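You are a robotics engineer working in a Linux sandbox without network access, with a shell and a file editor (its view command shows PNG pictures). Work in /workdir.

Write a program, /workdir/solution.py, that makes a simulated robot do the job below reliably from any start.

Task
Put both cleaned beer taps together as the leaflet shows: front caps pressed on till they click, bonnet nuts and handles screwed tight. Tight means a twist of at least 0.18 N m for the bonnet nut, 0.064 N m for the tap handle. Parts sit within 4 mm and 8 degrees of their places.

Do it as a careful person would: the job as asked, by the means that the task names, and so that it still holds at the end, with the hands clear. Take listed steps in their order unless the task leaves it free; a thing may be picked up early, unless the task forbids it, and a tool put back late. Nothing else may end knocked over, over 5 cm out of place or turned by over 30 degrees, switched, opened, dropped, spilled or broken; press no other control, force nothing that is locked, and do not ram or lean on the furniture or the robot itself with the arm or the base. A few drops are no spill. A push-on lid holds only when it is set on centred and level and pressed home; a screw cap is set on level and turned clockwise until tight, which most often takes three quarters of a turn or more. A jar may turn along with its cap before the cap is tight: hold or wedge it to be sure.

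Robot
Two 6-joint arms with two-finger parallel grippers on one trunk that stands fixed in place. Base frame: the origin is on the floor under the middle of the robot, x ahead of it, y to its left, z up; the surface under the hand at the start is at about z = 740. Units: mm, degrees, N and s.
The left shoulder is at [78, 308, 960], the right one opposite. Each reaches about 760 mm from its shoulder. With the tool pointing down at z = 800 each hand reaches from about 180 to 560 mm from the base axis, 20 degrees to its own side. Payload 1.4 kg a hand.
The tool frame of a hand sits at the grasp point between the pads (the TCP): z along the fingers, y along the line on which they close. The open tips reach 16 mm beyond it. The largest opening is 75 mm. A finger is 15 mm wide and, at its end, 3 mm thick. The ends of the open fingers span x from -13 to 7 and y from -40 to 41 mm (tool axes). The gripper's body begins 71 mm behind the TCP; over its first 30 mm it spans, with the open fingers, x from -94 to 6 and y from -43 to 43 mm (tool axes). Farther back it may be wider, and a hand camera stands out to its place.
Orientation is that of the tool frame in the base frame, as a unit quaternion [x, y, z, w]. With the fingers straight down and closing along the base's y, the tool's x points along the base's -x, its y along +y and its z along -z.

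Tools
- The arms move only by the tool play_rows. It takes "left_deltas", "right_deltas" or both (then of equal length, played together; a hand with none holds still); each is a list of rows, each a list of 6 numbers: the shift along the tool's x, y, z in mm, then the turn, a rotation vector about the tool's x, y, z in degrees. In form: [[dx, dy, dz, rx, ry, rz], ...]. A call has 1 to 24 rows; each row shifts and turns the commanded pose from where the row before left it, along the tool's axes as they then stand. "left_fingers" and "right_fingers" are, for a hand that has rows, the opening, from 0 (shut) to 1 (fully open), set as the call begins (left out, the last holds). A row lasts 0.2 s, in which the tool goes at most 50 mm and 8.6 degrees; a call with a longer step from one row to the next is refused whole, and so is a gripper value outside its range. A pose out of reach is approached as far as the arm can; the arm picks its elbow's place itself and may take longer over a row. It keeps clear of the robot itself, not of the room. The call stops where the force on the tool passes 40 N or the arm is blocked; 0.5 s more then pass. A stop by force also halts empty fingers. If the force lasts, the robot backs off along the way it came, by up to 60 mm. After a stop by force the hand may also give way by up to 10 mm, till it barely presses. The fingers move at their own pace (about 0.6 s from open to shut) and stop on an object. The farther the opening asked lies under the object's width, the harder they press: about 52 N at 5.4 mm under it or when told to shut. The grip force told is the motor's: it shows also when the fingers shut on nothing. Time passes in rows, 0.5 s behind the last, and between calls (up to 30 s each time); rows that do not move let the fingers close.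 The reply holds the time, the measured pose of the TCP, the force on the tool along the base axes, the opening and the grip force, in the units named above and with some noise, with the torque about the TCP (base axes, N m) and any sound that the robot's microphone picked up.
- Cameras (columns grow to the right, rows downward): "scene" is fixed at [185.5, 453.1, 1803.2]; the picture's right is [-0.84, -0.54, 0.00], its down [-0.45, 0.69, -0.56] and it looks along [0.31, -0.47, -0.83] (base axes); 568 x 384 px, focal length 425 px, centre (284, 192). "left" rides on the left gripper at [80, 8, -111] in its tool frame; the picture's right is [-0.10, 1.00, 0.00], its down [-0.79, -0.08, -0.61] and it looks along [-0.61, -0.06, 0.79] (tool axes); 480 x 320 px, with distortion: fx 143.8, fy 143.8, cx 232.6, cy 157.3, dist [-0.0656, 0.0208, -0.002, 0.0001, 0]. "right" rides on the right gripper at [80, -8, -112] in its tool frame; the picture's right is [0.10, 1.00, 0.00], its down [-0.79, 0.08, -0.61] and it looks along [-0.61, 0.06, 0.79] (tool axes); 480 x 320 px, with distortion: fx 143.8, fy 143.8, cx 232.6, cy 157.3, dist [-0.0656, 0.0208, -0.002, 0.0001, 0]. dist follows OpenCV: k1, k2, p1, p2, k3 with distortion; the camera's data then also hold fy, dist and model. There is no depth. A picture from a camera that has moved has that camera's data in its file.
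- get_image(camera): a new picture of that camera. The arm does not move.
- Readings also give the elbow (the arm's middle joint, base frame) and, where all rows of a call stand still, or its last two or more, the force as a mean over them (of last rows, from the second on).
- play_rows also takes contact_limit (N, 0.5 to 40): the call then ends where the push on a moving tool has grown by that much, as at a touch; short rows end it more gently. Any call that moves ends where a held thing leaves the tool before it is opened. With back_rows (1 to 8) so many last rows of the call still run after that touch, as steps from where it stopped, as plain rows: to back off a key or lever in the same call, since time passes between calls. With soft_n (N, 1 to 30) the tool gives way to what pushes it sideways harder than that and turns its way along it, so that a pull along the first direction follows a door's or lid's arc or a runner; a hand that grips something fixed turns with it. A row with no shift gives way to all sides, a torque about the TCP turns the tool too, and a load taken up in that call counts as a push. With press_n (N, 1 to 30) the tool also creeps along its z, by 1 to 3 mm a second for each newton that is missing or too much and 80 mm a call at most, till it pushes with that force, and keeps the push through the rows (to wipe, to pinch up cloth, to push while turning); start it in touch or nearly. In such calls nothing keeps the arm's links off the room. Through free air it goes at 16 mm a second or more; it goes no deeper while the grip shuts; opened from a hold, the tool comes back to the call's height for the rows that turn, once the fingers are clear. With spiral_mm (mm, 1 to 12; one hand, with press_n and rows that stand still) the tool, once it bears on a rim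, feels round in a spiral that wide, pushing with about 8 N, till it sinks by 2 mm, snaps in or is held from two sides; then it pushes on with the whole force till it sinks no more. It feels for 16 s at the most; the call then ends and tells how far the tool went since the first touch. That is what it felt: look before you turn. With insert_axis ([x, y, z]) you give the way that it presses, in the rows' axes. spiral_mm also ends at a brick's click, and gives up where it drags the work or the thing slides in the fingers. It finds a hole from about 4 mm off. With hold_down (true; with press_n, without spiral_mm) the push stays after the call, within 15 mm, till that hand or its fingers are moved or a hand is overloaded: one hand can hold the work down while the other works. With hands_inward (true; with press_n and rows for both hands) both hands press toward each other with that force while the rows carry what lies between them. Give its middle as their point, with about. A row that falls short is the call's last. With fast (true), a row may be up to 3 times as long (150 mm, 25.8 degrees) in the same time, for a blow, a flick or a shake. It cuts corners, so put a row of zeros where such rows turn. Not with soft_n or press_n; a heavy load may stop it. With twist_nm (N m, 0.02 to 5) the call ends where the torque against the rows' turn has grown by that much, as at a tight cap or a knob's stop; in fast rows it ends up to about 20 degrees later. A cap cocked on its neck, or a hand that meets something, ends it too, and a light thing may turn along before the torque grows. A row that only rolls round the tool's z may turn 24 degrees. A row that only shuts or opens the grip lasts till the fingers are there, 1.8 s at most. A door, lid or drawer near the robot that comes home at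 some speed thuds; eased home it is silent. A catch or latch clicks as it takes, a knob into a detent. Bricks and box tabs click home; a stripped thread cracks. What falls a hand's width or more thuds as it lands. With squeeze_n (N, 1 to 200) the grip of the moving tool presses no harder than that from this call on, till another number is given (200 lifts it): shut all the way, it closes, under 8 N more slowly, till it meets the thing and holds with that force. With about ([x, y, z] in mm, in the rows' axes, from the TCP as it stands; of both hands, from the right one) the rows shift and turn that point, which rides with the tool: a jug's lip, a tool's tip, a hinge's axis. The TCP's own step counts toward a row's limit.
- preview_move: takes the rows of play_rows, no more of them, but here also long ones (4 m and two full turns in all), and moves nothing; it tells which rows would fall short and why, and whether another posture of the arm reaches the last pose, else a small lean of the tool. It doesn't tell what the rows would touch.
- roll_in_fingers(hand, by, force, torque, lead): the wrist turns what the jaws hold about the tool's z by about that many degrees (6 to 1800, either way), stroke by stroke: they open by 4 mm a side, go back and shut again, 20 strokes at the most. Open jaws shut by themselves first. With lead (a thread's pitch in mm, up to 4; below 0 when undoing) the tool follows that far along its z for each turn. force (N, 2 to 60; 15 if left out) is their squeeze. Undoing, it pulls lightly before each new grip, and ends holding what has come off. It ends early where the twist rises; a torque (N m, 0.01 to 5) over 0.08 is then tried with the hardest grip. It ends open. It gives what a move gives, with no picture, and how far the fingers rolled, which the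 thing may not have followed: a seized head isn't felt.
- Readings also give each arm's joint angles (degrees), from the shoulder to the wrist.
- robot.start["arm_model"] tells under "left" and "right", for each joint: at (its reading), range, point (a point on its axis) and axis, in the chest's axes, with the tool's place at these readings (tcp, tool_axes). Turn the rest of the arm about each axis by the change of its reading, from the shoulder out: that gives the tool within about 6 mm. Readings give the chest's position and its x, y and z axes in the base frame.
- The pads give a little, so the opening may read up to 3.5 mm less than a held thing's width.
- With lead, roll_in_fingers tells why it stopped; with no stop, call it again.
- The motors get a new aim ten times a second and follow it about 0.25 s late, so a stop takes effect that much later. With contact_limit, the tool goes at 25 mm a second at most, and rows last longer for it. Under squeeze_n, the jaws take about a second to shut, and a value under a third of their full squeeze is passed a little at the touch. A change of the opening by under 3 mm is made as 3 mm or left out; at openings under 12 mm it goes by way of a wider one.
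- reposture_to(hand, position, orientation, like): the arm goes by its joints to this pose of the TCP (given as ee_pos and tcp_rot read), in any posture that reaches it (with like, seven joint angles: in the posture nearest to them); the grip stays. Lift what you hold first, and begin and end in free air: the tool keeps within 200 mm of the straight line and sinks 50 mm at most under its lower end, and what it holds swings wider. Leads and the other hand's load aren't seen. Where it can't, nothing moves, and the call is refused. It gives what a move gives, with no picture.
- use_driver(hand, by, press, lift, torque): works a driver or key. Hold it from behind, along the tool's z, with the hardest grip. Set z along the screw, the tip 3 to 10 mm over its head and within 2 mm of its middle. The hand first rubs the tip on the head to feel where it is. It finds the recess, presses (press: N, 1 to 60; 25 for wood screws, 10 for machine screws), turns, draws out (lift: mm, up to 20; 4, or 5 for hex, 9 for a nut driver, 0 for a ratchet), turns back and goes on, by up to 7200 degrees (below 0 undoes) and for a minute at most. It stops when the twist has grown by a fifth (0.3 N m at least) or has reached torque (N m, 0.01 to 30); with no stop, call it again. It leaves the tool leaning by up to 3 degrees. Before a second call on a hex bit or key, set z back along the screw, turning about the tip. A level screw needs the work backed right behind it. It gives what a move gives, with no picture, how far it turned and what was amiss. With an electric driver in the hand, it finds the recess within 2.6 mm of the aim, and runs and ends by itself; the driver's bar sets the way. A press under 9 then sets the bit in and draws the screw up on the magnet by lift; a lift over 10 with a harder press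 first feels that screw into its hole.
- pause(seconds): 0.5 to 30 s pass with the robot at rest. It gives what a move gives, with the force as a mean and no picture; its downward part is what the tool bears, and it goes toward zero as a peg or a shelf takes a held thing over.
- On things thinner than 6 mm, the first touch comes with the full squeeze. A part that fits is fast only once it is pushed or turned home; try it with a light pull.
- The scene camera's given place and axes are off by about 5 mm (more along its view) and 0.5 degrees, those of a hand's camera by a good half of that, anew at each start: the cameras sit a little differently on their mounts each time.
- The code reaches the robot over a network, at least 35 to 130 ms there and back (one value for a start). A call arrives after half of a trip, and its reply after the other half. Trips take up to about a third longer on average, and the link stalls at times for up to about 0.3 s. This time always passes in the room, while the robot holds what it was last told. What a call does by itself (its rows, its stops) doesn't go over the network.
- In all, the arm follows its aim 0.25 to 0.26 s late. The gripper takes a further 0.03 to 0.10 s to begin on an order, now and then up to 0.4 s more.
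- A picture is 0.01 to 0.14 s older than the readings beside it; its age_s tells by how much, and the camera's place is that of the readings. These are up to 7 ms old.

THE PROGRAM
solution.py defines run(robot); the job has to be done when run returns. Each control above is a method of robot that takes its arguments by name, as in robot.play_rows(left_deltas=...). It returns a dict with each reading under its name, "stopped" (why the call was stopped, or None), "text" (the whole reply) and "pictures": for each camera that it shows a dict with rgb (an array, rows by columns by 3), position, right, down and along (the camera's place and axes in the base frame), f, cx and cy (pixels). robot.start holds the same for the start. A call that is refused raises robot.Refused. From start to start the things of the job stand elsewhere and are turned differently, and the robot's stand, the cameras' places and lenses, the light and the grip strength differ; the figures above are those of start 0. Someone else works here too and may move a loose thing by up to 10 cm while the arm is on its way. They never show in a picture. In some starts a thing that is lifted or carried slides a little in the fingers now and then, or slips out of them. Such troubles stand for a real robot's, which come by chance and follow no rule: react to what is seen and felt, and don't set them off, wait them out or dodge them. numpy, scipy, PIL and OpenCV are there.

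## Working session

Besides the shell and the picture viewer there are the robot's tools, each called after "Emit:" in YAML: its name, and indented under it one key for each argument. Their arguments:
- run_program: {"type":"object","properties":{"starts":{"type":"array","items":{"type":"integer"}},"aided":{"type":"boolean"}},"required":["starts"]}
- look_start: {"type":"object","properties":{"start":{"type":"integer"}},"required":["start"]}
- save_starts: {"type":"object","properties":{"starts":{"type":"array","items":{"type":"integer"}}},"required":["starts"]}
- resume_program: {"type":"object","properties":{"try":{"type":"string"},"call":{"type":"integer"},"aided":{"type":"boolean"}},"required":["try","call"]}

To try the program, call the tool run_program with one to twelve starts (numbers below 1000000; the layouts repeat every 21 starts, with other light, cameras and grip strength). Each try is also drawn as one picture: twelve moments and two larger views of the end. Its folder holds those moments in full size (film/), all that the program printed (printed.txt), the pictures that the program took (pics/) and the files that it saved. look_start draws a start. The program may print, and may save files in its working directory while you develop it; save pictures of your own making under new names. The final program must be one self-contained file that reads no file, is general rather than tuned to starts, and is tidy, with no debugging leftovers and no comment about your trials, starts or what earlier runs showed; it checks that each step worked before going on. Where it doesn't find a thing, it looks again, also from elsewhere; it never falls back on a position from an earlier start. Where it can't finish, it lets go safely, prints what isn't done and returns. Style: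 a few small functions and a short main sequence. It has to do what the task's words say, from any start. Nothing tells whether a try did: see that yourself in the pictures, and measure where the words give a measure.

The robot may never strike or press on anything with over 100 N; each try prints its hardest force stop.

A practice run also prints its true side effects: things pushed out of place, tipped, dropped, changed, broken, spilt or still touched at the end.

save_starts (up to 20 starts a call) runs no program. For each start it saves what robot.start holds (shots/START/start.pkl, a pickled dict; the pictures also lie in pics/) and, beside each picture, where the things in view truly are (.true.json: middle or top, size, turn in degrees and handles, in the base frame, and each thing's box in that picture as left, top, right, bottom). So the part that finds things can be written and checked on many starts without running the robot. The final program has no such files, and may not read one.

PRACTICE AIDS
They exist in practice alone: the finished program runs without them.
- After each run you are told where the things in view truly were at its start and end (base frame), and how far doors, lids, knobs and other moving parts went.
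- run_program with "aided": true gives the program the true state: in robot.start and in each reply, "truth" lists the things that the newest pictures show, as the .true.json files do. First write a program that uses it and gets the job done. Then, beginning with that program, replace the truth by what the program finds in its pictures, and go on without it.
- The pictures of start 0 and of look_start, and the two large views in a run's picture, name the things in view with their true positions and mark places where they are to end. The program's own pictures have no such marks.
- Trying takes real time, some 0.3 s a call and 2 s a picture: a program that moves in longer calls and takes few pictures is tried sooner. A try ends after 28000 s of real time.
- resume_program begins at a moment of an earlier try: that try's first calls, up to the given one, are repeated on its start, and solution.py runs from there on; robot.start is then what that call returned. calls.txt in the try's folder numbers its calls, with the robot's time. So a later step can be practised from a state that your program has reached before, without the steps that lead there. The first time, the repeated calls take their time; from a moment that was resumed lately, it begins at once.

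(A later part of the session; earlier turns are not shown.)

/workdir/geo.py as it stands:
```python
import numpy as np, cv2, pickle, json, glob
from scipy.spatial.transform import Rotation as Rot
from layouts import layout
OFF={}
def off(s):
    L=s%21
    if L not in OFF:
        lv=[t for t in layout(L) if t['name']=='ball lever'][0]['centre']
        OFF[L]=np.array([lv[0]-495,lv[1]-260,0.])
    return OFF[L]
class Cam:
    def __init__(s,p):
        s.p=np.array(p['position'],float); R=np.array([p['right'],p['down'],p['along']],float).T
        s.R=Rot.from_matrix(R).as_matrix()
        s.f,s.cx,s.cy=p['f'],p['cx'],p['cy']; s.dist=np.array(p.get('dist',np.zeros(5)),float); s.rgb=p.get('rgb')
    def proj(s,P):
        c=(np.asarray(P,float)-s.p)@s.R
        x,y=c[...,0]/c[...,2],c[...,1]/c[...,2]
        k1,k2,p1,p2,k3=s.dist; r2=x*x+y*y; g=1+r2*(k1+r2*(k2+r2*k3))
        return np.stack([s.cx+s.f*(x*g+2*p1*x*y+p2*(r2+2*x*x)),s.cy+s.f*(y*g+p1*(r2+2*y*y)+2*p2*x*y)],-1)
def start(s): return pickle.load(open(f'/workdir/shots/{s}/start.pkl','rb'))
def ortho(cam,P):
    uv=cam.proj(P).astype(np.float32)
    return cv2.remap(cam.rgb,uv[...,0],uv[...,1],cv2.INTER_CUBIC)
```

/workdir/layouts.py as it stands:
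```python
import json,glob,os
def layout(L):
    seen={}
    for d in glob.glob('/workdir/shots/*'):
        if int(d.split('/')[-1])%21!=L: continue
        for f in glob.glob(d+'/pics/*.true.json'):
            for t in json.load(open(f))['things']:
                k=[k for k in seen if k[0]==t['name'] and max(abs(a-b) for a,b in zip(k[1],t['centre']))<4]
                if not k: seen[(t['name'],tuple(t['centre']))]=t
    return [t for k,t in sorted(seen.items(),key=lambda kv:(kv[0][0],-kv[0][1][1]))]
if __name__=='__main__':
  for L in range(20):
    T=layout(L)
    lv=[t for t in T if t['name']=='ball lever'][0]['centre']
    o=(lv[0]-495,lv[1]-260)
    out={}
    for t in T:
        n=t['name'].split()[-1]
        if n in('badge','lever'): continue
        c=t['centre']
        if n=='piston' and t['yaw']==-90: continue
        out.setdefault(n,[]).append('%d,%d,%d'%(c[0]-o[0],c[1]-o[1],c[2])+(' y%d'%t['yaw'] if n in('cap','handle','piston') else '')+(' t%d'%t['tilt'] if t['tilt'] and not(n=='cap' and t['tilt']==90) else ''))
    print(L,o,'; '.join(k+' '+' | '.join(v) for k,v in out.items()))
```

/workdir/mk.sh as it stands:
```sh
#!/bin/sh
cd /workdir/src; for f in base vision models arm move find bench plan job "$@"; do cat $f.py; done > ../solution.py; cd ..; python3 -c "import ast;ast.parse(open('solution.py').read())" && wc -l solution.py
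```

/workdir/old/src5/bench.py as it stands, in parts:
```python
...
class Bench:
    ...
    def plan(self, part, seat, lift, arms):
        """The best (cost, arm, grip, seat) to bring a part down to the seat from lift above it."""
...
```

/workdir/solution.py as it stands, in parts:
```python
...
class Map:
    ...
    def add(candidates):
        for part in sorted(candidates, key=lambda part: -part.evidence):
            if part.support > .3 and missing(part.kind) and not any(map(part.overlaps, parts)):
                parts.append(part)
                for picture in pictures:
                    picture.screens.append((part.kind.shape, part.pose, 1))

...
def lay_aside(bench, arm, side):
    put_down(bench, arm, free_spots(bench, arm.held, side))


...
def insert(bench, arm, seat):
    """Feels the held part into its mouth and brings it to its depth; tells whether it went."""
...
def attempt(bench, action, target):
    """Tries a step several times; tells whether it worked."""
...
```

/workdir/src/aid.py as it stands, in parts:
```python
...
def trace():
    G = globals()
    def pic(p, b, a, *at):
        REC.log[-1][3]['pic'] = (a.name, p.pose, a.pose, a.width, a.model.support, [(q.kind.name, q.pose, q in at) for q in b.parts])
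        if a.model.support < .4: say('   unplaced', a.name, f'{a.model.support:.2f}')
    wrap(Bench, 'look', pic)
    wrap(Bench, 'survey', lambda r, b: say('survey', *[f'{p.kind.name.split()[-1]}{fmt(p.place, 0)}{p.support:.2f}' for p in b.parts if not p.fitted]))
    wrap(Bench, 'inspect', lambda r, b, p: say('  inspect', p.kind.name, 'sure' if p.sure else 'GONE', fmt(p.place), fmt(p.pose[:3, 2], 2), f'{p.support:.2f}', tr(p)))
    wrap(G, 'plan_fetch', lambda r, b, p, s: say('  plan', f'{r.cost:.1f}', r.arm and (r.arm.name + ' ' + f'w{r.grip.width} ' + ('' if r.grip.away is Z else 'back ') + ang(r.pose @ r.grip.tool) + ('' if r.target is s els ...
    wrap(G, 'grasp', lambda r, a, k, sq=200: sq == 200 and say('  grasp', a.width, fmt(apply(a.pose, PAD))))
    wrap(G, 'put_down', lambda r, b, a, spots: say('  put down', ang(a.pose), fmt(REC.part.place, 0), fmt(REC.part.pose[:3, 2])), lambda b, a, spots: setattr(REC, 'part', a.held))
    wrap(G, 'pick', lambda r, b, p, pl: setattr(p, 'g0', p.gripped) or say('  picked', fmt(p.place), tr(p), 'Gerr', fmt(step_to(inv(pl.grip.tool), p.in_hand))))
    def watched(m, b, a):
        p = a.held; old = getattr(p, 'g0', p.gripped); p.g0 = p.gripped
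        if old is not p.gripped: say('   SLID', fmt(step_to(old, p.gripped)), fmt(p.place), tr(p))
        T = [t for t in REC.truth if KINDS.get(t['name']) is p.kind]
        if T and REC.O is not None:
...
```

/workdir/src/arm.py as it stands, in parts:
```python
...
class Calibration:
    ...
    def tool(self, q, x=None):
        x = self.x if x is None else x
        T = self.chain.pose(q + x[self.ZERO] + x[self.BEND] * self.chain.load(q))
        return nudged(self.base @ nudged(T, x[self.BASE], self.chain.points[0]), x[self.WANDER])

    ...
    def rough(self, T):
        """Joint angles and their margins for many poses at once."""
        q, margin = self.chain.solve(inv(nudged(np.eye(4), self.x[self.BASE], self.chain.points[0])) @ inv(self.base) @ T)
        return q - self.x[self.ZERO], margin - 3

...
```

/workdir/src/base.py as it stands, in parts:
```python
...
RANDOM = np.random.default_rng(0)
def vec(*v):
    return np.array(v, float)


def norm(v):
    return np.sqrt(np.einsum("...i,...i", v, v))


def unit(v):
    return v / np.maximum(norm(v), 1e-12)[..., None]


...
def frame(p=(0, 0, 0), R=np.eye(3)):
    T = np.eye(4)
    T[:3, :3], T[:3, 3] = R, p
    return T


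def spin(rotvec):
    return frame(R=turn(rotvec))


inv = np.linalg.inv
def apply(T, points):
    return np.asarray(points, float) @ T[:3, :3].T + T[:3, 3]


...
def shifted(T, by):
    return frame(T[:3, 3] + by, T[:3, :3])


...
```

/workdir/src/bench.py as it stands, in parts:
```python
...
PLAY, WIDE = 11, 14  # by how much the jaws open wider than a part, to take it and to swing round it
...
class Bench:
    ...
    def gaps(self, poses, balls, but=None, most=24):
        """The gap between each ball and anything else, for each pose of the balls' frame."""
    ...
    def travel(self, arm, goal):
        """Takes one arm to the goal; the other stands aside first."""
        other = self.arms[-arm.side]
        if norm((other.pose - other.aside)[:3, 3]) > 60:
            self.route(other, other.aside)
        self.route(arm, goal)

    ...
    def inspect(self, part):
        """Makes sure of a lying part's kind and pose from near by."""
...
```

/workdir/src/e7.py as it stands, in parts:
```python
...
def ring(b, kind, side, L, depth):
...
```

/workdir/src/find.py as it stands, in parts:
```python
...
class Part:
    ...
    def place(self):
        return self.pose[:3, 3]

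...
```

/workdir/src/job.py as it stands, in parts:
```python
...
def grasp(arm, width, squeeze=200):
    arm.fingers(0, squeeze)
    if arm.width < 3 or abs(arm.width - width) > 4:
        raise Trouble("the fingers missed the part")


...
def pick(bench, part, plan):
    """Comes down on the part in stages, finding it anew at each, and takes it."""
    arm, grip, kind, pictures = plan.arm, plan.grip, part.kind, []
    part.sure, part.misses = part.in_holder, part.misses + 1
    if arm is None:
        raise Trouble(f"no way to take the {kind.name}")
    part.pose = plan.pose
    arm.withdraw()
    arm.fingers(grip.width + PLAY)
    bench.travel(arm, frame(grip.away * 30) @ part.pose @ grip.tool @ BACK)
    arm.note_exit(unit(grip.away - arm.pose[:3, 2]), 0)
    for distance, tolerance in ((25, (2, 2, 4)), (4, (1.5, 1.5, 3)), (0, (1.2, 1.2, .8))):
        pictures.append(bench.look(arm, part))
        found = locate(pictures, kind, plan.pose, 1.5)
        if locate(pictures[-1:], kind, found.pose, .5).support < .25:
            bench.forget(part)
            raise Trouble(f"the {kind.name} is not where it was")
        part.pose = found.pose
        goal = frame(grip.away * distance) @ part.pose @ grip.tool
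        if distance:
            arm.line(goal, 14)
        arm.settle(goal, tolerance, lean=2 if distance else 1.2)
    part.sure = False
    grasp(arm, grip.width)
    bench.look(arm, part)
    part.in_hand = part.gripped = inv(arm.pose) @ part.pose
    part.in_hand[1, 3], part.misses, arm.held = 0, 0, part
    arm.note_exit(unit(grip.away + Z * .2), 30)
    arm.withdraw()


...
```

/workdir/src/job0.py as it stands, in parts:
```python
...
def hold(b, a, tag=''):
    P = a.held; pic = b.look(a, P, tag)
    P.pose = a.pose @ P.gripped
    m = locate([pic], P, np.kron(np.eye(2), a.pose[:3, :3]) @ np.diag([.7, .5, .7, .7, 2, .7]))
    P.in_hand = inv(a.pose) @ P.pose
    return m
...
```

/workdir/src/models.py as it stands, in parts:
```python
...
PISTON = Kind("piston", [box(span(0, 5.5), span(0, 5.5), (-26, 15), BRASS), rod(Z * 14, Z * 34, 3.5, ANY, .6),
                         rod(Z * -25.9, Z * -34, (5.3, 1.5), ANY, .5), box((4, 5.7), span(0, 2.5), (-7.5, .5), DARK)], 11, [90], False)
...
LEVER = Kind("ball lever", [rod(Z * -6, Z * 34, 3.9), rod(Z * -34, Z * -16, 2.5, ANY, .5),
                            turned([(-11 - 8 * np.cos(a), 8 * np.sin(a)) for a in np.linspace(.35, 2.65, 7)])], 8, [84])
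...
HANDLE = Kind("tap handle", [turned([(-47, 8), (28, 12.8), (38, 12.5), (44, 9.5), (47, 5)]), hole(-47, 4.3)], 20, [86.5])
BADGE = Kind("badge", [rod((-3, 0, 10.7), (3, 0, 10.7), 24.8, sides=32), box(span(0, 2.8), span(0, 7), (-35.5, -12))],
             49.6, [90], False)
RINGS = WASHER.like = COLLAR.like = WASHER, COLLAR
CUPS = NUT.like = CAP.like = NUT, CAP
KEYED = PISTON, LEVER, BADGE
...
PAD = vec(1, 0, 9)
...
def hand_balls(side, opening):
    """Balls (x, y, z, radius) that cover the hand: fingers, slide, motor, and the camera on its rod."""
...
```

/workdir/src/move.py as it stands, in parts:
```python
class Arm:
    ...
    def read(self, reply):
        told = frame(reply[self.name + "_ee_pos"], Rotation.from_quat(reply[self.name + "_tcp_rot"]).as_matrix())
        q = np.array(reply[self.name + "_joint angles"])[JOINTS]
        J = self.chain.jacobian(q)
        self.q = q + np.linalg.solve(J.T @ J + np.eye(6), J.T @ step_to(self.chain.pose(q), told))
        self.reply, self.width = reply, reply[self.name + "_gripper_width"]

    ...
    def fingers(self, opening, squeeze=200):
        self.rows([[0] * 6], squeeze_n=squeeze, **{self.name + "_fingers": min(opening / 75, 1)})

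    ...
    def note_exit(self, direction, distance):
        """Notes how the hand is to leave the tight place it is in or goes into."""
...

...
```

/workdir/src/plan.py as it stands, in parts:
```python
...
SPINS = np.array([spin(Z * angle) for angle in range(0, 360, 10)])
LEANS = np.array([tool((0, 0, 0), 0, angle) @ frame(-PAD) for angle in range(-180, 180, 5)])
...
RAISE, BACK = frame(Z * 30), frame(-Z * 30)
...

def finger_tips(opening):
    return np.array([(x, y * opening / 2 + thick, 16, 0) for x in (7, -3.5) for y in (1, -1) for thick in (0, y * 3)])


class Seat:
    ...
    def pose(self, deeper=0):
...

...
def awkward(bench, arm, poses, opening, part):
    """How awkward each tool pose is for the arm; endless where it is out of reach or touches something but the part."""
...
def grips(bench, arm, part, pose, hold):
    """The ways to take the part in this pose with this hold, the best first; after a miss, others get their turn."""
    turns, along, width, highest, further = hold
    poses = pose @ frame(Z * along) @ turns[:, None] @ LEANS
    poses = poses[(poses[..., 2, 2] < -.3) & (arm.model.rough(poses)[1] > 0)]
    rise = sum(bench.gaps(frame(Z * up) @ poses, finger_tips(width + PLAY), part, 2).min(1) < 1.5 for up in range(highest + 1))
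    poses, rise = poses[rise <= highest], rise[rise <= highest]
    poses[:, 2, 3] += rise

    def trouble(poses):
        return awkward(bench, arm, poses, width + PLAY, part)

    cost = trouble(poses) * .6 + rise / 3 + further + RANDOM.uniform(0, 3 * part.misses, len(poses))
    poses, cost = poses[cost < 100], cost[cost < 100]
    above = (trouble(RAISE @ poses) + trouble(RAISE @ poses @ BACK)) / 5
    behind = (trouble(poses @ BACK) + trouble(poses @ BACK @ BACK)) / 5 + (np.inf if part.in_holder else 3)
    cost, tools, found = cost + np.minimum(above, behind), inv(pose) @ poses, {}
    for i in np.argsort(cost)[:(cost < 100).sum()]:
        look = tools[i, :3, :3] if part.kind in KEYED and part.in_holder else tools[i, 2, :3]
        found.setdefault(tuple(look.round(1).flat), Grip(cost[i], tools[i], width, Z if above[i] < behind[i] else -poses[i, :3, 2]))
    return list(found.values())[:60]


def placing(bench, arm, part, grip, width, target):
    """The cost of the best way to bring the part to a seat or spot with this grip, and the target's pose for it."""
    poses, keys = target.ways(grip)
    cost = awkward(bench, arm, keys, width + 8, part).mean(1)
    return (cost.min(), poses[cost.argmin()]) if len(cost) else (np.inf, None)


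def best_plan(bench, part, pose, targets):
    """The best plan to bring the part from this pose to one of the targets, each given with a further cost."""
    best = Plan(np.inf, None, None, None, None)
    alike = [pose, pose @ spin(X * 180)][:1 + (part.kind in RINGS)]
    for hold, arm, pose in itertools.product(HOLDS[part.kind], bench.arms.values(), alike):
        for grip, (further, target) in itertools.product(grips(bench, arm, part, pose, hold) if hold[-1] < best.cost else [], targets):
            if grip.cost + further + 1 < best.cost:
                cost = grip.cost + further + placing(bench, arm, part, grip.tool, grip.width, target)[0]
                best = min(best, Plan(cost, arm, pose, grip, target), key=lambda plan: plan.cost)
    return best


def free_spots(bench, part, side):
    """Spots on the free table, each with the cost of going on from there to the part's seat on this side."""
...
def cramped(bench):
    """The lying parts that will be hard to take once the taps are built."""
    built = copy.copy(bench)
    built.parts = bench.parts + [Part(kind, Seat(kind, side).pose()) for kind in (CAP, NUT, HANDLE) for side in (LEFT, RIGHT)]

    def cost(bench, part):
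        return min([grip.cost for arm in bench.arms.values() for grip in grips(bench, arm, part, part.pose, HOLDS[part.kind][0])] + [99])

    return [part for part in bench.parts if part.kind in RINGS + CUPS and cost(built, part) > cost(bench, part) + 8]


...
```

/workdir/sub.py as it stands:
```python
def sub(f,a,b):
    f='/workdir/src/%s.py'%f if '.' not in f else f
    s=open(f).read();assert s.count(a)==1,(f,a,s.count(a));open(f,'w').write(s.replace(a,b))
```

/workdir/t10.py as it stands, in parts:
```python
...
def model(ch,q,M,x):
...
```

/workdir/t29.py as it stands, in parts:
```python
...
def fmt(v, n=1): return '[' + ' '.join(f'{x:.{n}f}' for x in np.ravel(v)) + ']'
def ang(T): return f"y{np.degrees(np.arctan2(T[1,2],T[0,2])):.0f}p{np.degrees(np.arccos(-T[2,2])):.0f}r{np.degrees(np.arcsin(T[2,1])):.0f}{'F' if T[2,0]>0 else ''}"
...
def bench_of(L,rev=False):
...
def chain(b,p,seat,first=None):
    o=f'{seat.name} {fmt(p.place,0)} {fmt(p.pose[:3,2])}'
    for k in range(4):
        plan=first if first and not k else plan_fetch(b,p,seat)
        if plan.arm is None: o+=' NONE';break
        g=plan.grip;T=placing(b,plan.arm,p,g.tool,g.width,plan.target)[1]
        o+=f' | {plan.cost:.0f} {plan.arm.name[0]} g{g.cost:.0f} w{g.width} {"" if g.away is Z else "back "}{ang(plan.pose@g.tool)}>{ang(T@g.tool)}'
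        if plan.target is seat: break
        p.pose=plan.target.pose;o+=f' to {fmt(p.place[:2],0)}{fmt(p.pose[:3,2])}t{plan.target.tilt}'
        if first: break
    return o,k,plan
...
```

View /workdir/pics/a.png

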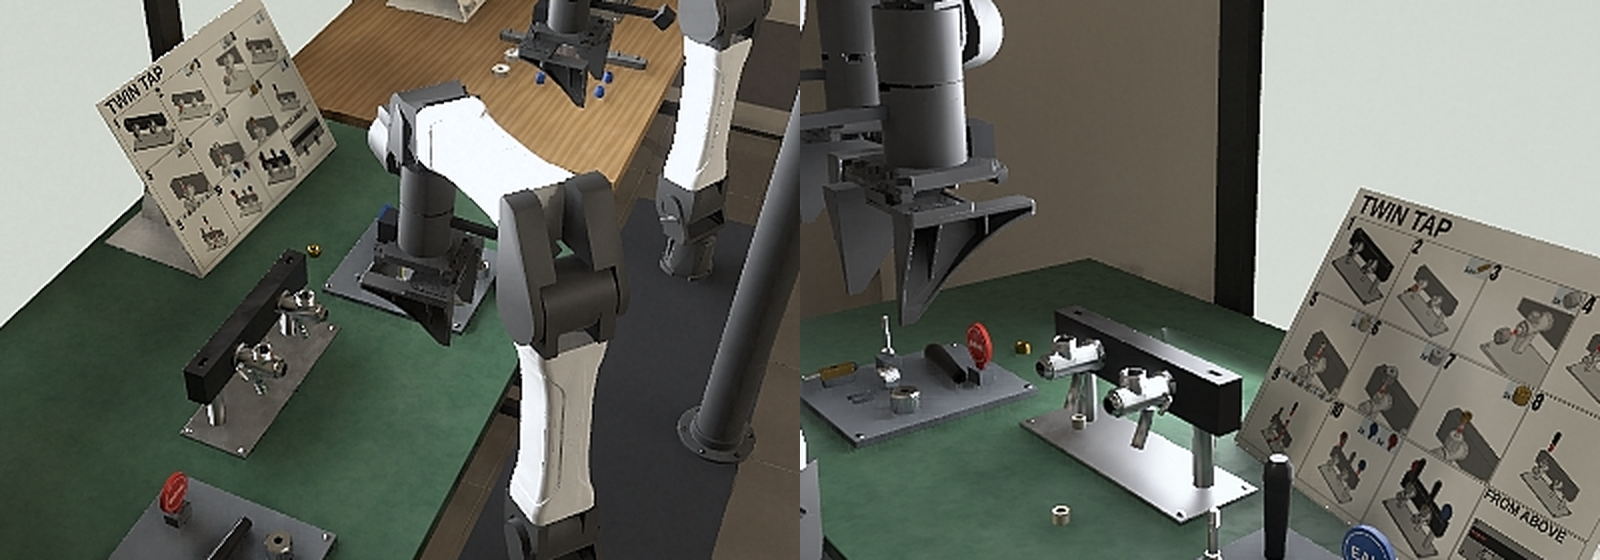

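```bash
cd /workdir && export OMP_NUM_THREADS=1 OPENBLAS_NUM_THREADS=1
cat > t61.py <<'EOF'
from t29 import *
for L in (4,3):
    b=bench_of(L);print(L,[p.kind.name.split()[-1]+fmt(p.place,0) for p in b.parts if p.kind in RINGS],[fmt(apply(a.model.base,a.chain.points[0]),0) for a in b.arms.values()])
    p=[p for p in b.parts if p.kind in RINGS and p.place[0]>20 and abs(p.place[1])<100][0]
    for arm in b.arms.values():
      for play in (11,7):
        res=[]
        for yaw in range(-120,121,5):
            P=np.array([tool(p.place+Z*up,yaw,pitch)@spin(Z*flip)@spin(X*roll)@frame(-PAD+X*dx) for pitch in range(-30,76,5) for roll in (-20,-10,0,10,20) for up in (3,) for flip in (0,180) for dx in (0,)])
            q,m=arm.model.rough(P);balls=hand_balls(arm.side,round(p.kind.width+play))
            g=b.gaps(P,balls,p,16)
            room=(g/(1+.06*norm(balls[:,:3]-PAD))).min(1)
            for i in np.flatnonzero((m>-2)&(room>-.3)): res.append((room[i],g[i].min(),m[i],ang(P[i]),fmt(balls[(g[i]/(1+.06*norm(balls[:,:3]-PAD))).argmin()],0)))
        res.sort(key=lambda r:-min(r[0],r[2]/10))
        print(arm.name,play,len(res),*[f'\n    room {r[0]:.2f} gap {r[1]:.1f} margin {r[2]:.1f} {r[3]} {r[4]}' for r in res[:4]])
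EOF
python3 t61.py
```

```text
4 ['washer[-160 302 16]', 'collar[139 28 6]', 'collar[108 -279 6]', 'washer[66 -171 6]'] ['[-445 250 179]', '[-445 -350 179]']
left 11 4 
    room 0.15 gap 0.3 margin 4.7 y-70p50r0 [6 16 15 1] 
    room 0.11 gap 0.2 margin 4.1 y-65p45r0 [6 16 15 1] 
    room 0.07 gap 0.2 margin 1.1 y-60p40r0 [59 5 -120 9] 
    room -0.19 gap -1.3 margin 8.0 y-60p45r0 [-4 -33 -80 12]
left 7 4 
    room 0.16 gap 0.3 margin 4.7 y-70p50r0 [6 14 15 1] 
    room 0.11 gap 0.2 margin 4.1 y-65p45r0 [6 14 15 1] 
    room 0.07 gap 0.2 margin 1.1 y-60p40r0 [59 5 -120 9] 
    room -0.19 gap -1.3 margin 8.0 y-60p45r0 [-4 -33 -80 12]
right 11 0
right 7 0
3 ['washer[34 86 12]', 'washer[-89 -62 6]', 'collar[116 333 6]', 'collar[-173 -279 16]'] ['[-445 300 179]', '[-445 -300 179]']
left 11 0
left 7 0
right 11 1 
    room -0.27 gap -0.7 margin 1.6 y-8p36r-8F [6 -14 15 1]
right 7 2 
    room -0.07 gap -0.1 margin 1.5 y-13p36r-8F [-2 12 15 1] 
    room -0.11 gap -0.7 margin 1.6 y-8p36r-8F [-4 33 -80 12]
```

```bash
cd /workdir && export OMP_NUM_THREADS=1 OPENBLAS_NUM_THREADS=1
cat > t61.py <<'EOF'
from t29 import *
b=bench_of(3)
p=[p for p in b.parts if p.kind in RINGS and p.place[0]>20 and abs(p.place[1])<100][0]
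O=np.array([tool((0,0,0),yaw,pitch)@spin(Z*r) for yaw in range(-120,121,5) for pitch in range(0,86,4) for r in range(0,360,6)])
for arm in b.arms.values():
    P0=O@frame(-vec(1,0,13));P0[:,:3,3]+=p.place+Z*3
    m=arm.model.rough(P0)[1];P0,m=P0[m>2],m[m>2]
    roll=abs(np.degrees(np.arcsin(P0[:,2,1])))
    balls=hand_balls(arm.side,24);far=balls[:,2]<5
    g=np.concatenate([b.gaps(P0[i:i+2000],balls[far],p,16) for i in range(0,len(P0),2000)])
    room=(g/(1+.06*norm(balls[far][:,:3]-PAD))).min(1)
    for lim in (5,12,20,30,45,60,91):
        ok=np.flatnonzero(roll<lim);i=ok[room[ok].argmax()]
        print(arm.name,lim,f'room {room[i]:.2f} gap {g[i].min():.1f} margin {m[i]:.1f}',ang(P0[i]),fmt(balls[far][g[i].argmin()],0))
EOF
time python3 t61.py
```

```text
left 5 room -0.39 gap -3.7 margin 9.2 y50p40r4F [-44 0 -140 30]
left 12 room -0.39 gap -3.7 margin 9.2 y50p40r4F [-44 0 -140 30]
left 20 room -0.29 gap -2.6 margin 38.8 y-60p56r15 [86 8 -120 17]
left 30 room 0.94 gap 2.9 margin 4.8 y-35p36r-28F [-5 -14 0 3]
left 45 room 1.07 gap 3.3 margin 5.7 y-30p36r-31F [-14 -14 0 3]
left 60 room 1.07 gap 3.5 margin 6.1 y-50p52r52 [4 -14 0 3]
left 91 room 1.07 gap 3.5 margin 6.1 y-50p52r52 [4 -14 0 3]
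right 5 room -1.35 gap -9.1 margin 4.9 y-20p60r0 [86 -8 -120 17]
right 12 room 0.18 gap 1.3 margin 7.5 y-10p40r-11F [-82 23 -57 12]
right 20 room 0.40 gap 3.0 margin 3.5 y-10p40r-19F [-82 23 -57 12]
right 30 room 0.86 gap 3.3 margin 5.0 y-5p40r-29F [-14 14 0 3]
right 45 room 0.86 gap 3.3 margin 5.0 y-5p40r-29F [-14 14 0 3]
right 60 room 1.07 gap 2.7 margin 4.3 y-5p48r-47F [-14 14 0 3]
right 91 room 1.07 gap 2.7 margin 4.3 y-5p48r-47F [-14 14 0 3]
real	0m4.697s
user	0m4.515s
sys	0m0.121s
```

```bash
cd /workdir && export OMP_NUM_THREADS=1 OPENBLAS_NUM_THREADS=1
cat > t61.py <<'EOF'
from t29 import *
ASKEW=np.array([spin(Z*a)@spin(X*t) for a in range(0,360,5) for t in (0,-10,10,-20,20)])
for L in (3,4):
  b=bench_of(L)
  p=[p for p in b.parts if p.kind in RINGS and p.place[0]>20 and abs(p.place[1])<100][0]
  for arm in b.arms.values():
   for play,back in ((11,0),(7,0),(7,3)):
    width=p.kind.width
    poses = p.pose @ frame(Z * 3) @ ASKEW[:, None] @ LEANS@frame(-Z*back)
    poses = poses[(poses[..., 2, 2] < -.3) & (arm.model.rough(poses)[1] > 0)]
    if not len(poses): continue
    rise = sum(b.gaps(frame(Z * up) @ poses, finger_tips(width + play), p, 2).min(1) < 1.5 for up in range(9))
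    poses, rise = poses[rise <= 8], rise[rise <= 8];poses[:, 2, 3] += rise
    tr=lambda P:awkward(b,arm,P,width+play,p)
    c=tr(poses);ok=np.flatnonzero(c<300);print(L,arm.name,play,back,len(ok))
    for i in ok[np.argsort(c[ok])][:4]:
        T=poses[i:i+1];balls=hand_balls(arm.side,round(width+play))
        print('   ',ang(T[0]),'rise',rise[i],f'c {c[i]:.0f} m {arm.model.rough(T)[1][0]:.1f}',*[f'{n}:{tr(P)[0]:.0f}/{b.gaps(P,balls,p,16).min():.0f}/{arm.model.rough(P)[1][0]:.0f}' for n,P in (('up',RAISE@T),('upback',RAISE@T@BACK),('back',T@BACK),('back2',T@BACK@BACK))])
EOF
time python3 t61.py
```

```text
3 left 11 0 0
3 left 7 0 0
3 left 7 3 0
3 right 11 0 0
3 right 7 0 0
3 right 7 3 0
4 left 11 0 11
    y-68p51r-10 rise 5 c 7 m 3.4 up:8/6/3 upback:inf/-3/7 back:inf/-3/8 back2:inf/-12/11
    y-70p50r0 rise 2 c 8 m 4.7 up:7/4/4 upback:inf/-4/8 back:inf/-4/9 back2:inf/-12/12
    y-65p45r0 rise 2 c 9 m 4.1 up:10/2/3 upback:inf/-7/8 back:inf/-7/9 back2:inf/-16/12
    y-66p53r-20 rise 8 c 9 m 5.1 up:inf/-4/5 upback:inf/-2/9 back:inf/-2/10 back2:inf/-12/13
4 left 7 0 9
    y-68p51r-10 rise 5 c 7 m 3.4 up:8/6/3 upback:inf/-3/7 back:inf/-3/8 back2:inf/-12/11
    y-70p50r0 rise 2 c 8 m 4.7 up:7/4/4 upback:inf/-4/8 back:inf/-4/9 back2:inf/-12/12
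    y-66p53r-20 rise 7 c 8 m 5.1 up:inf/-4/5 upback:inf/-2/9 back:inf/-2/10 back2:inf/-12/13
    y-65p45r0 rise 2 c 9 m 4.1 up:10/2/3 upback:inf/-7/8 back:inf/-7/9 back2:inf/-16/12
4 left 7 3 11
    y-68p51r-10 rise 3 c 7 m 4.0 up:7/5/4 upback:inf/-4/8 back:inf/-4/8 back2:inf/-12/11
    y-70p50r0 rise 0 c 8 m 5.2 up:7/3/5 upback:inf/-5/8 back:inf/-5/9 back2:inf/-13/12
    y-66p53r-20 rise 5 c 9 m 5.7 up:inf/-3/5 upback:inf/-3/10 back:inf/-3/10 back2:inf/-13/13
    y-70p46r10 rise 3 c 11 m 5.3 up:8/3/5 upback:inf/-5/8 back:inf/-5/9 back2:inf/-12/12
4 right 11 0 0
4 right 7 0 0
4 right 7 3 0
real	0m2.572s
user	0m2.405s
sys	0m0.154s
```

```bash
cd /workdir && export OMP_NUM_THREADS=1 OPENBLAS_NUM_THREADS=1
cat > t61.py <<'EOF'
from t29 import *
b=bench_of(3)
p=[p for p in b.parts if p.kind in RINGS and p.place[0]>20 and abs(p.place[1])<100][0]
for arm in b.arms.values():
  for tilt in (0,10,20,30):
   ASKEW=np.array([spin(Z*a)@spin(X*t) for a in range(0,360,5) for t in {tilt,-tilt}])
   for play,back,dx in ((11,0,0),(6,0,0),(6,4,0),(6,4,4),(6,4,-4)):
    width=p.kind.width
    poses = p.pose @ frame(Z * 3) @ ASKEW[:, None] @ LEANS@frame(-Z*back+X*dx)
    poses = poses[(poses[..., 2, 2] < -.3) & (arm.model.rough(poses)[1] > 1)]
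    rise = sum(b.gaps(frame(Z * up) @ poses, finger_tips(width + play), p, 2).min(1) < 1 for up in range(12))
    poses, rise = poses[rise <= 11], rise[rise <= 11];poses[:, 2, 3] += rise
    balls=hand_balls(arm.side,round(width+play));g=b.gaps(poses,balls,p,16);w=g/(1+.06*norm(balls[:,:3]-PAD));room=w.min(1);i=room.argmax()
    if room[i]>-.25: print(arm.name,tilt,play,back,dx,ang(poses[i]),'rise',rise[i],f'room {room[i]:.2f} gap {g[i].min():.1f} m {arm.model.rough(poses[i])[1]:.1f}',fmt(balls[w[i].argmin()],0))
EOF
time python3 t61.py
```

```text
left 0 6 4 -4 y50p40r0F rise 0 room -0.22 gap -1.5 m 10.6 [-4 -33 -80 12]
left 10 6 4 -4 y43p41r10F rise 2 room -0.14 gap -1.1 m 14.3 [-82 -22 -57 12]
left 20 6 4 0 y-44p32r-20F rise 1 room -0.16 gap -1.0 m 1.0 [-4 -33 -80 12]
left 20 6 4 4 y-49p36r-20F rise 0 room -0.17 gap -1.2 m 1.5 [-4 -33 -80 12]
left 30 11 0 0 y-19p60r-30 rise 8 room -0.11 gap -0.7 m 38.2 [-42 -24 -57 12]
left 30 6 0 0 y-19p60r-30 rise 7 room 0.09 gap 0.7 m 38.0 [-82 -22 -57 12]
left 30 6 4 0 y-33p38r-30F rise 3 room 0.91 gap 1.8 m 2.2 [-8 -12 8 2]
left 30 6 4 4 y-31p36r-30F rise 2 room 1.07 gap 3.0 m 5.7 [-44 0 -220 42]
left 30 6 4 -4 y-14p60r-30 rise 2 room 0.26 gap 1.5 m 37.8 [-42 -22 -57 12]
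right 10 6 4 0 y-11p36r-10F rise 0 room 0.07 gap 0.5 m 3.8 [-4 33 -80 12]
right 10 6 4 -4 y-11p36r-10F rise 2 room 0.23 gap 1.5 m 3.9 [-4 33 -80 12]
right 20 6 4 0 y-9p40r-20F rise 2 room 0.88 gap 3.0 m 4.1 [-82 22 -57 12]
right 20 6 4 4 y-9p40r-20F rise 0 room 0.90 gap 3.1 m 4.5 [-82 22 -57 12]
right 20 6 4 -4 y-9p40r-20F rise 4 room 0.86 gap 2.8 m 3.6 [-82 22 -57 12]
right 30 11 0 0 y-16p64r-30 rise 8 room -0.13 gap -0.6 m 3.1 [-42 -20 -37 9]
right 30 6 0 0 y-4p41r-30F rise 6 room 0.57 gap 2.0 m 6.5 [-2 -22 -57 12]
right 30 6 4 0 y1p41r-30F rise 3 room 0.83 gap 2.5 m 12.2 [-4 11 -80 12]
right 30 6 4 4 y1p41r-30F rise 1 room 0.49 gap 2.2 m 12.6 [-2 -22 -57 12]
right 30 6 4 -4 y-4p41r-30F rise 5 room 1.05 gap 2.8 m 6.4 [59 -5 -120 9]
real	0m3.516s
user	0m3.435s
sys	0m0.072s
```

```bash
cd /workdir && export OMP_NUM_THREADS=1 OPENBLAS_NUM_THREADS=1
python3 - <<'EOF'
from sub import sub
sub('base','''    return frame(T[:3, 3] + by, T[:3, :3])
''','''    T = T.copy()
    T[..., :3, 3] += by
    return T
''')
s=open('src/plan.py').read()
i,j=s.index('LEANS ='),s.index('def finger_tips')
s=s[:i]+'''LEANS = np.array([tool((0, 0, 0), 0, angle) for angle in range(-180, 180, 5)])
SIDES = SPINS[::18]
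ENDS = spin(X * 90) @ SIDES
RIM = np.array([spin(X * angle) @ side for angle in range(-40, 41, 10) for side in SIDES])
ASKEW = np.array([spin(Z * angle) @ spin(X * tilt) for angle in range(0, 360, 5) for tilt in (-20, 0, 20)])
SPOTS = np.array([(x, y, 0) for y in (0, 60, -60, 120, -120) for x in (-160, -205)], float)
RAISE, BACK = frame(Z * 30), frame(-Z * 30)

# A way to hold a part: how the jaws may lie on it, where along its z, how far apart, how much higher at the most,
# at what further cost, with which point of the fingers, and by how much wider they open.
Hold = collections.namedtuple("Hold", "turns along width highest cost pad play", defaults=(5, 0, PAD, PLAY))
Grip = collections.namedtuple("Grip", "cost tool hold away")  # the tool's pose in the part's frame; the way in and out
Plan = collections.namedtuple("Plan", "cost arm pose grip target")
HOLDS = {PISTON: [Hold(SIDES, 10, 11), Hold(SIDES, 25, 7, 4, 6)],
         LEVER: [Hold(SPINS, 22, 8, 6)],
         HANDLE: [Hold(SPINS, along, width, 5, cost) for along, width, cost in ((-20, 20, 0), (-33, 18, 3), (0, 22, 3), (25, 25, 12))],
         BADGE: [Hold(RIM, 10.7, 49.6, 9)],
         **{cup: [Hold(SPINS, 2, cup.width)] for cup in CUPS},
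         **{ring: [Hold(SPINS, 3, ring.width), Hold(ENDS, 0, 12, 13, 10), Hold(ASKEW, 3, ring.width, 3, 25, PAD + Z * 4, 7)] for ring in RINGS}}


'''+s[j:]
i,j=s.index('    turns, along, width, highest, further = hold'),s.index('def placing')
s=s[:i]+'''    poses, opening = pose @ frame(Z * hold.along) @ hold.turns[:, None] @ LEANS @ frame(-hold.pad), hold.width + hold.play
    poses = poses[(poses[..., 2, 2] < -.3) & (arm.model.rough(poses)[1] > 0)]
    rise = sum(bench.gaps(shifted(poses, Z * up), finger_tips(opening), part, 2).min(1) < hold.play / 7.5 for up in range(hold.highest + 1))
    poses = shifted(poses, Z * rise[:, None])
    cost = awkward(bench, arm, poses, opening, part) * .6 + rise / 3 + hold.cost + RANDOM.uniform(0, 3 * part.misses, len(poses))
    best = [i for i in np.argsort(cost) if cost[i] < 100 and rise[i] <= hold.highest]
    poses, cost, ways, found = poses[best], cost[best], [], {}
    for away, length, further in ((Z, 30, 0), (-poses[:, :3, 2], 30, np.inf if part.in_holder else 3), (Z, 135, 8)):
        way = [shifted(poses, away * distance) for distance in range(length, 0, -35)]
        costs = cost + awkward(bench, arm, np.array(way + [way[0] @ BACK]), opening, part).mean(0) * .4 + further
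        ways += [Grip(c, inv(pose) @ T, hold, (out - T)[:3, 3]) for c, T, out in zip(costs, poses, way[0]) if c < 100]
    for grip in sorted(ways, key=lambda grip: grip.cost):
        look = grip.tool[:3, :3] if part.kind in KEYED and part.in_holder else grip.tool[2, :3]
        found.setdefault(tuple(look.round(1).flat), grip)
    return list(found.values())[:60]


'''+s[j:]
s=s.replace('if hold[-1] < best.cost','if hold.cost < best.cost').replace('grip.tool, grip.width, target','grip.tool, hold.width, target')
s=s.replace('''    """The lying parts that will be hard to take once the taps are built."""''','''    """The lying parts that are hard to take, or will be once the taps are built."""''')
s=s.replace('cost(built, part) > cost(bench, part) + 8]','cost(built, part) > min(cost(bench, part) + 8, 16)]')
open('src/plan.py','w').write(s)
sub('job','''    arm.fingers(grip.width + PLAY)
    bench.travel(arm, frame(grip.away * 30) @ part.pose @ grip.tool @ BACK)
    arm.note_exit(unit(grip.away - arm.pose[:3, 2]), 0)
    for distance, tolerance in ((25, (2, 2, 4)), (4, (1.5, 1.5, 3)), (0, (1.2, 1.2, .8))):
''','''    arm.fingers(grip.hold.width + grip.hold.play)
    bench.travel(arm, shifted(part.pose @ grip.tool, grip.away) @ BACK)
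    arm.note_exit(unit(grip.away - arm.pose[:3, 2] * 30), 0)
    stages = [(distance, (2, 2, 4)) for distance in np.arange(norm(grip.away) - 5, 20, -52)]
    for distance, tolerance in stages + [(4, (1.5, 1.5, 3)), (0, (1.2, 1.2, .8))]:
''')
sub('job','goal = frame(grip.away * distance) @ part.pose @ grip.tool','goal = shifted(part.pose @ grip.tool, unit(grip.away) * distance)')
sub('job','grasp(arm, grip.width)','grasp(arm, grip.hold.width)')
sub('job','arm.note_exit(unit(grip.away + Z * .2), 30)','arm.note_exit(unit(grip.away + Z * 6), norm(grip.away))')
sub('aid',"""f'w{r.grip.width} ' + ('' if r.grip.away is Z else 'back ')""","""f'w{r.grip.hold.width} ' + ('' if norm(r.grip.away - Z * 30) < 1 else fmt(r.grip.away, 0))""")
s=open('t29.py').read().replace('g.tool,g.width,','g.tool,g.hold.width,').replace('w{g.width} {"" if g.away is Z else "back "}','w{g.hold.width} {"" if norm(g.away-Z*30)<1 else fmt(g.away,0)}');open('t29.py','w').write(s)
EOF
(python3 t29.py 12 0 1 2 3 4 5 6 7 8 9 > o0.txt 2>&1 &  python3 t29.py 12 10 11 12 13 14 15 16 17 18 19 > o1.txt 2>&1; wait); cat o0.txt o1.txt
```

```text
L0 5s
L1 5s
L2 4s
L3 8s
  CRAMPED left ball washer [34 86 12] [0.0 0.0 1.0] | 52 r g35 w16 [-19 1 23]y-4p40r-20F>y-34p40r-20F to [-205 0][0.0 0.0 1.0]t0
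L4 14s
  CRAMPED left brass collar [139 28 6] [0.0 0.0 1.0] NONE
  left brass collar [139 28 6] [0.0 0.0 1.0] NONE
  right front cap [-152 -332 20] [-0.0 0.0 -1.0] | 22 r g3 w26.5 y111p35r0F>y77p57r-20 to [-160 0][0.0 1.0 0.0]t0 | 5 l g3 w26.5 y-90p45r-0>y0p45r-0
L5 6s
L6 7s
  CRAMPED right front cap [-128 -258 23] [-1.0 -0.0 0.0] NONE
L7 10s
  left tap handle [23 350 21] [-0.9 -0.4 0.1] | 20 l g2 w20 y23p47r0>y-45p47r0 to [-205 60][-0.7 0.7 0.1]t0 | 6 r g3 w20 y-45p32r-0F>y30p55r-0
L8 4s
L9 8s
  CRAMPED right ball washer [47 -192 8] [-0.0 1.0 0.0] | 43 r g20 w12 y1p10r-0>y45p40r-0 to [-205 60][0.7 -0.7 0.0]t0
L10 5s
L11 5s
L12 4s
L13 5s
L14 6s
L15 4s
L16 5s
L17 5s
L18 10s
  left front cap [-147 330 20] [-0.0 0.0 -1.0] | 24 l g4 w26.5 y126p35r0F>y-83p56r10 to [-205 -60][-0.0 -1.0 0.0]t0 | 5 r g2 w26.5 y90p45r0>y10p46r10
L19 10s
  CRAMPED left ball washer [-28 12 8] [-1.0 0.0 0.0] | 29 l g8 w16 y0p50r0>y110p18r0F to [-160 120][0.0 0.0 1.0]t-22
```

```bash
cd /workdir && export OMP_NUM_THREADS=1 OPENBLAS_NUM_THREADS=1
cat > t61.py <<'EOF'
from t29 import *
b=bench_of(4);arm=b.arms[1]
p=[p for p in b.parts if p.kind in RINGS and p.place[0]>20 and abs(p.place[1])<100][0]
balls=hand_balls(1,31)
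for yaw,pitch in ((-70,50),(-65,45),(-70,45),(-75,50),(-75,55),(-65,50)):
    T=tool(p.place+Z*5,yaw,pitch)@frame(-PAD);o=f'{yaw} {pitch}'
    for P in [shifted(T,Z*u) for u in (0,30,65,100,135)]+[shifted(T,Z*135)@BACK]:
        g=b.gaps(P[None],balls,p,16)[0];g[balls[:,2]>0]+=9
        o+=f' | {g.min():.0f} m{arm.model.rough(P)[1]:.0f} {fmt(balls[g.argmin(),:3],0)}'
    print(o)
EOF
time python3 t61.py
```

```text
-70 50 | 4 m5 [-4 -33 -80] | 4 m4 [-4 -33 -80] | 4 m3 [-4 -33 -80] | 16 m-1 [-2 -26 -57] | 16 m-9 [4 18 0] | 16 m-5 [4 18 0]
-65 45 | 2 m4 [-4 -33 -80] | 2 m3 [-4 -33 -80] | 2 m1 [-4 -33 -80] | 16 m-4 [4 18 0] | 16 m-9 [4 18 0] | 16 m-9 [4 18 0]
-70 45 | 6 m-2 [-4 -33 -80] | 6 m-4 [-4 -33 -80] | 6 m-9 [-4 -33 -80] | 16 m-9 [4 18 0] | 16 m-9 [4 18 0] | 16 m-9 [4 18 0]
-75 50 | 8 m-4 [-4 -33 -80] | 8 m-5 [-4 -33 -80] | 8 m-9 [-4 -33 -80] | 16 m-9 [4 18 0] | 16 m-9 [4 18 0] | 16 m-9 [4 18 0]
-75 55 | -2 m3 [86 8 -120] | 7 m3 [-4 -33 -80] | 7 m1 [-4 -33 -80] | 16 m-2 [4 18 0] | 16 m-9 [4 18 0] | 16 m-9 [4 18 0]
-65 50 | -3 m9 [-44 0 -160] | -0 m9 [-4 -33 -80] | -0 m8 [-4 -33 -80] | 12 m6 [59 5 -120] | 16 m1 [4 18 0] | 16 m5 [4 18 0]
real	0m0.721s
user	0m0.663s
sys	0m0.056s
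```

```bash
cd /workdir && export OMP_NUM_THREADS=1 OPENBLAS_NUM_THREADS=1
python3 - <<'EOF'
from sub import sub
sub('plan','''def awkward(bench, arm, poses, opening, part):
    """How awkward each tool pose is for the arm; endless where it is out of reach or touches something but the part."""
    q, margin = arm.model.rough(poses)
''','''def awkward(bench, arm, poses, opening, part, stretch=0):
    """How awkward each tool pose is for the arm; endless where it is out of reach or touches something but the part."""
    q, margin = arm.model.rough(poses)
    margin = margin + stretch
''')
sub('plan','(Z, 135, 8)):','(Z, 100, 8)):')
sub('plan','way[0] @ BACK]), opening, part).mean(0)','way[0] @ BACK]), opening, part, further / 2.5).mean(0)')
sub('plan','''(-poses[:, :3, 2], 30, np.inf if part.in_holder else 3), ''','''(-poses[:, :3, 2], 30, 3), ''')
sub('plan','''(Z, 100, 8)):''','''(Z, 100, 9))[:1 if part.in_holder else 3]:''')
sub('plan','further / 2.5','further / 3')
sub('job','np.arange(norm(grip.away) - 5, 20, -52)','np.arange(norm(grip.away) - 5, 20, -35)')
sub('job','''        bench.inspect(part)
        if part.sure:
            plan = best_plan(bench, part, part.pose, free_spots(bench, part, seat.side))
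            pick(bench, part, plan)
''','''        bench.inspect(part)
        plan = best_plan(bench, part, part.pose, free_spots(bench, part, seat.side))
        if part.sure and plan.arm:
            pick(bench, part, plan)
''')
EOF
python3 t29.py 12 4 3 6 9
```

```text
L4 10s
  CRAMPED left brass collar [139 28 6] [0.0 0.0 1.0] | 30 l g17 w20 [0 0 100]y-70p50r0>y-40p50r0 to [-160 0][0.0 0.0 1.0]t0
  right front cap [-152 -332 20] [-0.0 0.0 -1.0] | 22 r g3 w26.5 y111p35r0F>y77p57r-20 to [-160 0][0.0 1.0 0.0]t0 | 5 l g3 w26.5 y-90p45r-0>y0p45r-0
L3 8s
  CRAMPED left ball washer [34 86 12] [0.0 0.0 1.0] | 52 r g35 w16 [-19 1 23]y-4p40r-20F>y-34p40r-20F to [-205 0][0.0 0.0 1.0]t0
L6 6s
  CRAMPED right front cap [-128 -258 23] [-1.0 -0.0 0.0] NONE
L9 8s
  CRAMPED right ball washer [47 -192 8] [-0.0 1.0 0.0] | 43 r g20 w12 y1p10r-0>y45p40r-0 to [-205 60][0.7 -0.7 0.0]t0
```

```bash
cd /workdir && python3 - <<'EOF'
from sub import sub
sub('job','''    if not insert(bench, arm, seat):
        lay_aside(bench, arm, seat.side)
''','''    if not insert(bench, arm, seat):
        if seat.kind is not LEVER:
            lay_aside(bench, arm, seat.side)
''')
EOF
./mk.sh aid; rm -rf old/src7; cp -r src old/src7
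python3 - <<'EOF'
import ast,builtins
src=open('/workdir/solution.py').read();t=ast.parse(src)
names=set(dir(builtins))
for n in ast.walk(t):
    if isinstance(n,(ast.FunctionDef,ast.ClassDef)): names.add(n.name)
    if isinstance(n,ast.Name) and not isinstance(n.ctx,ast.Load): names.add(n.id)
    if isinstance(n,ast.arg): names.add(n.arg)
    if isinstance(n,ast.alias): names.add((n.asname or n.name).split('.')[0])
    if isinstance(n,ast.ExceptHandler) and n.name: names.add(n.name)
print({n.id for n in ast.walk(t) if isinstance(n,ast.Name) and n.id not in names})
EOF
```

```text
1645 solution.py
{'STATES'}
```

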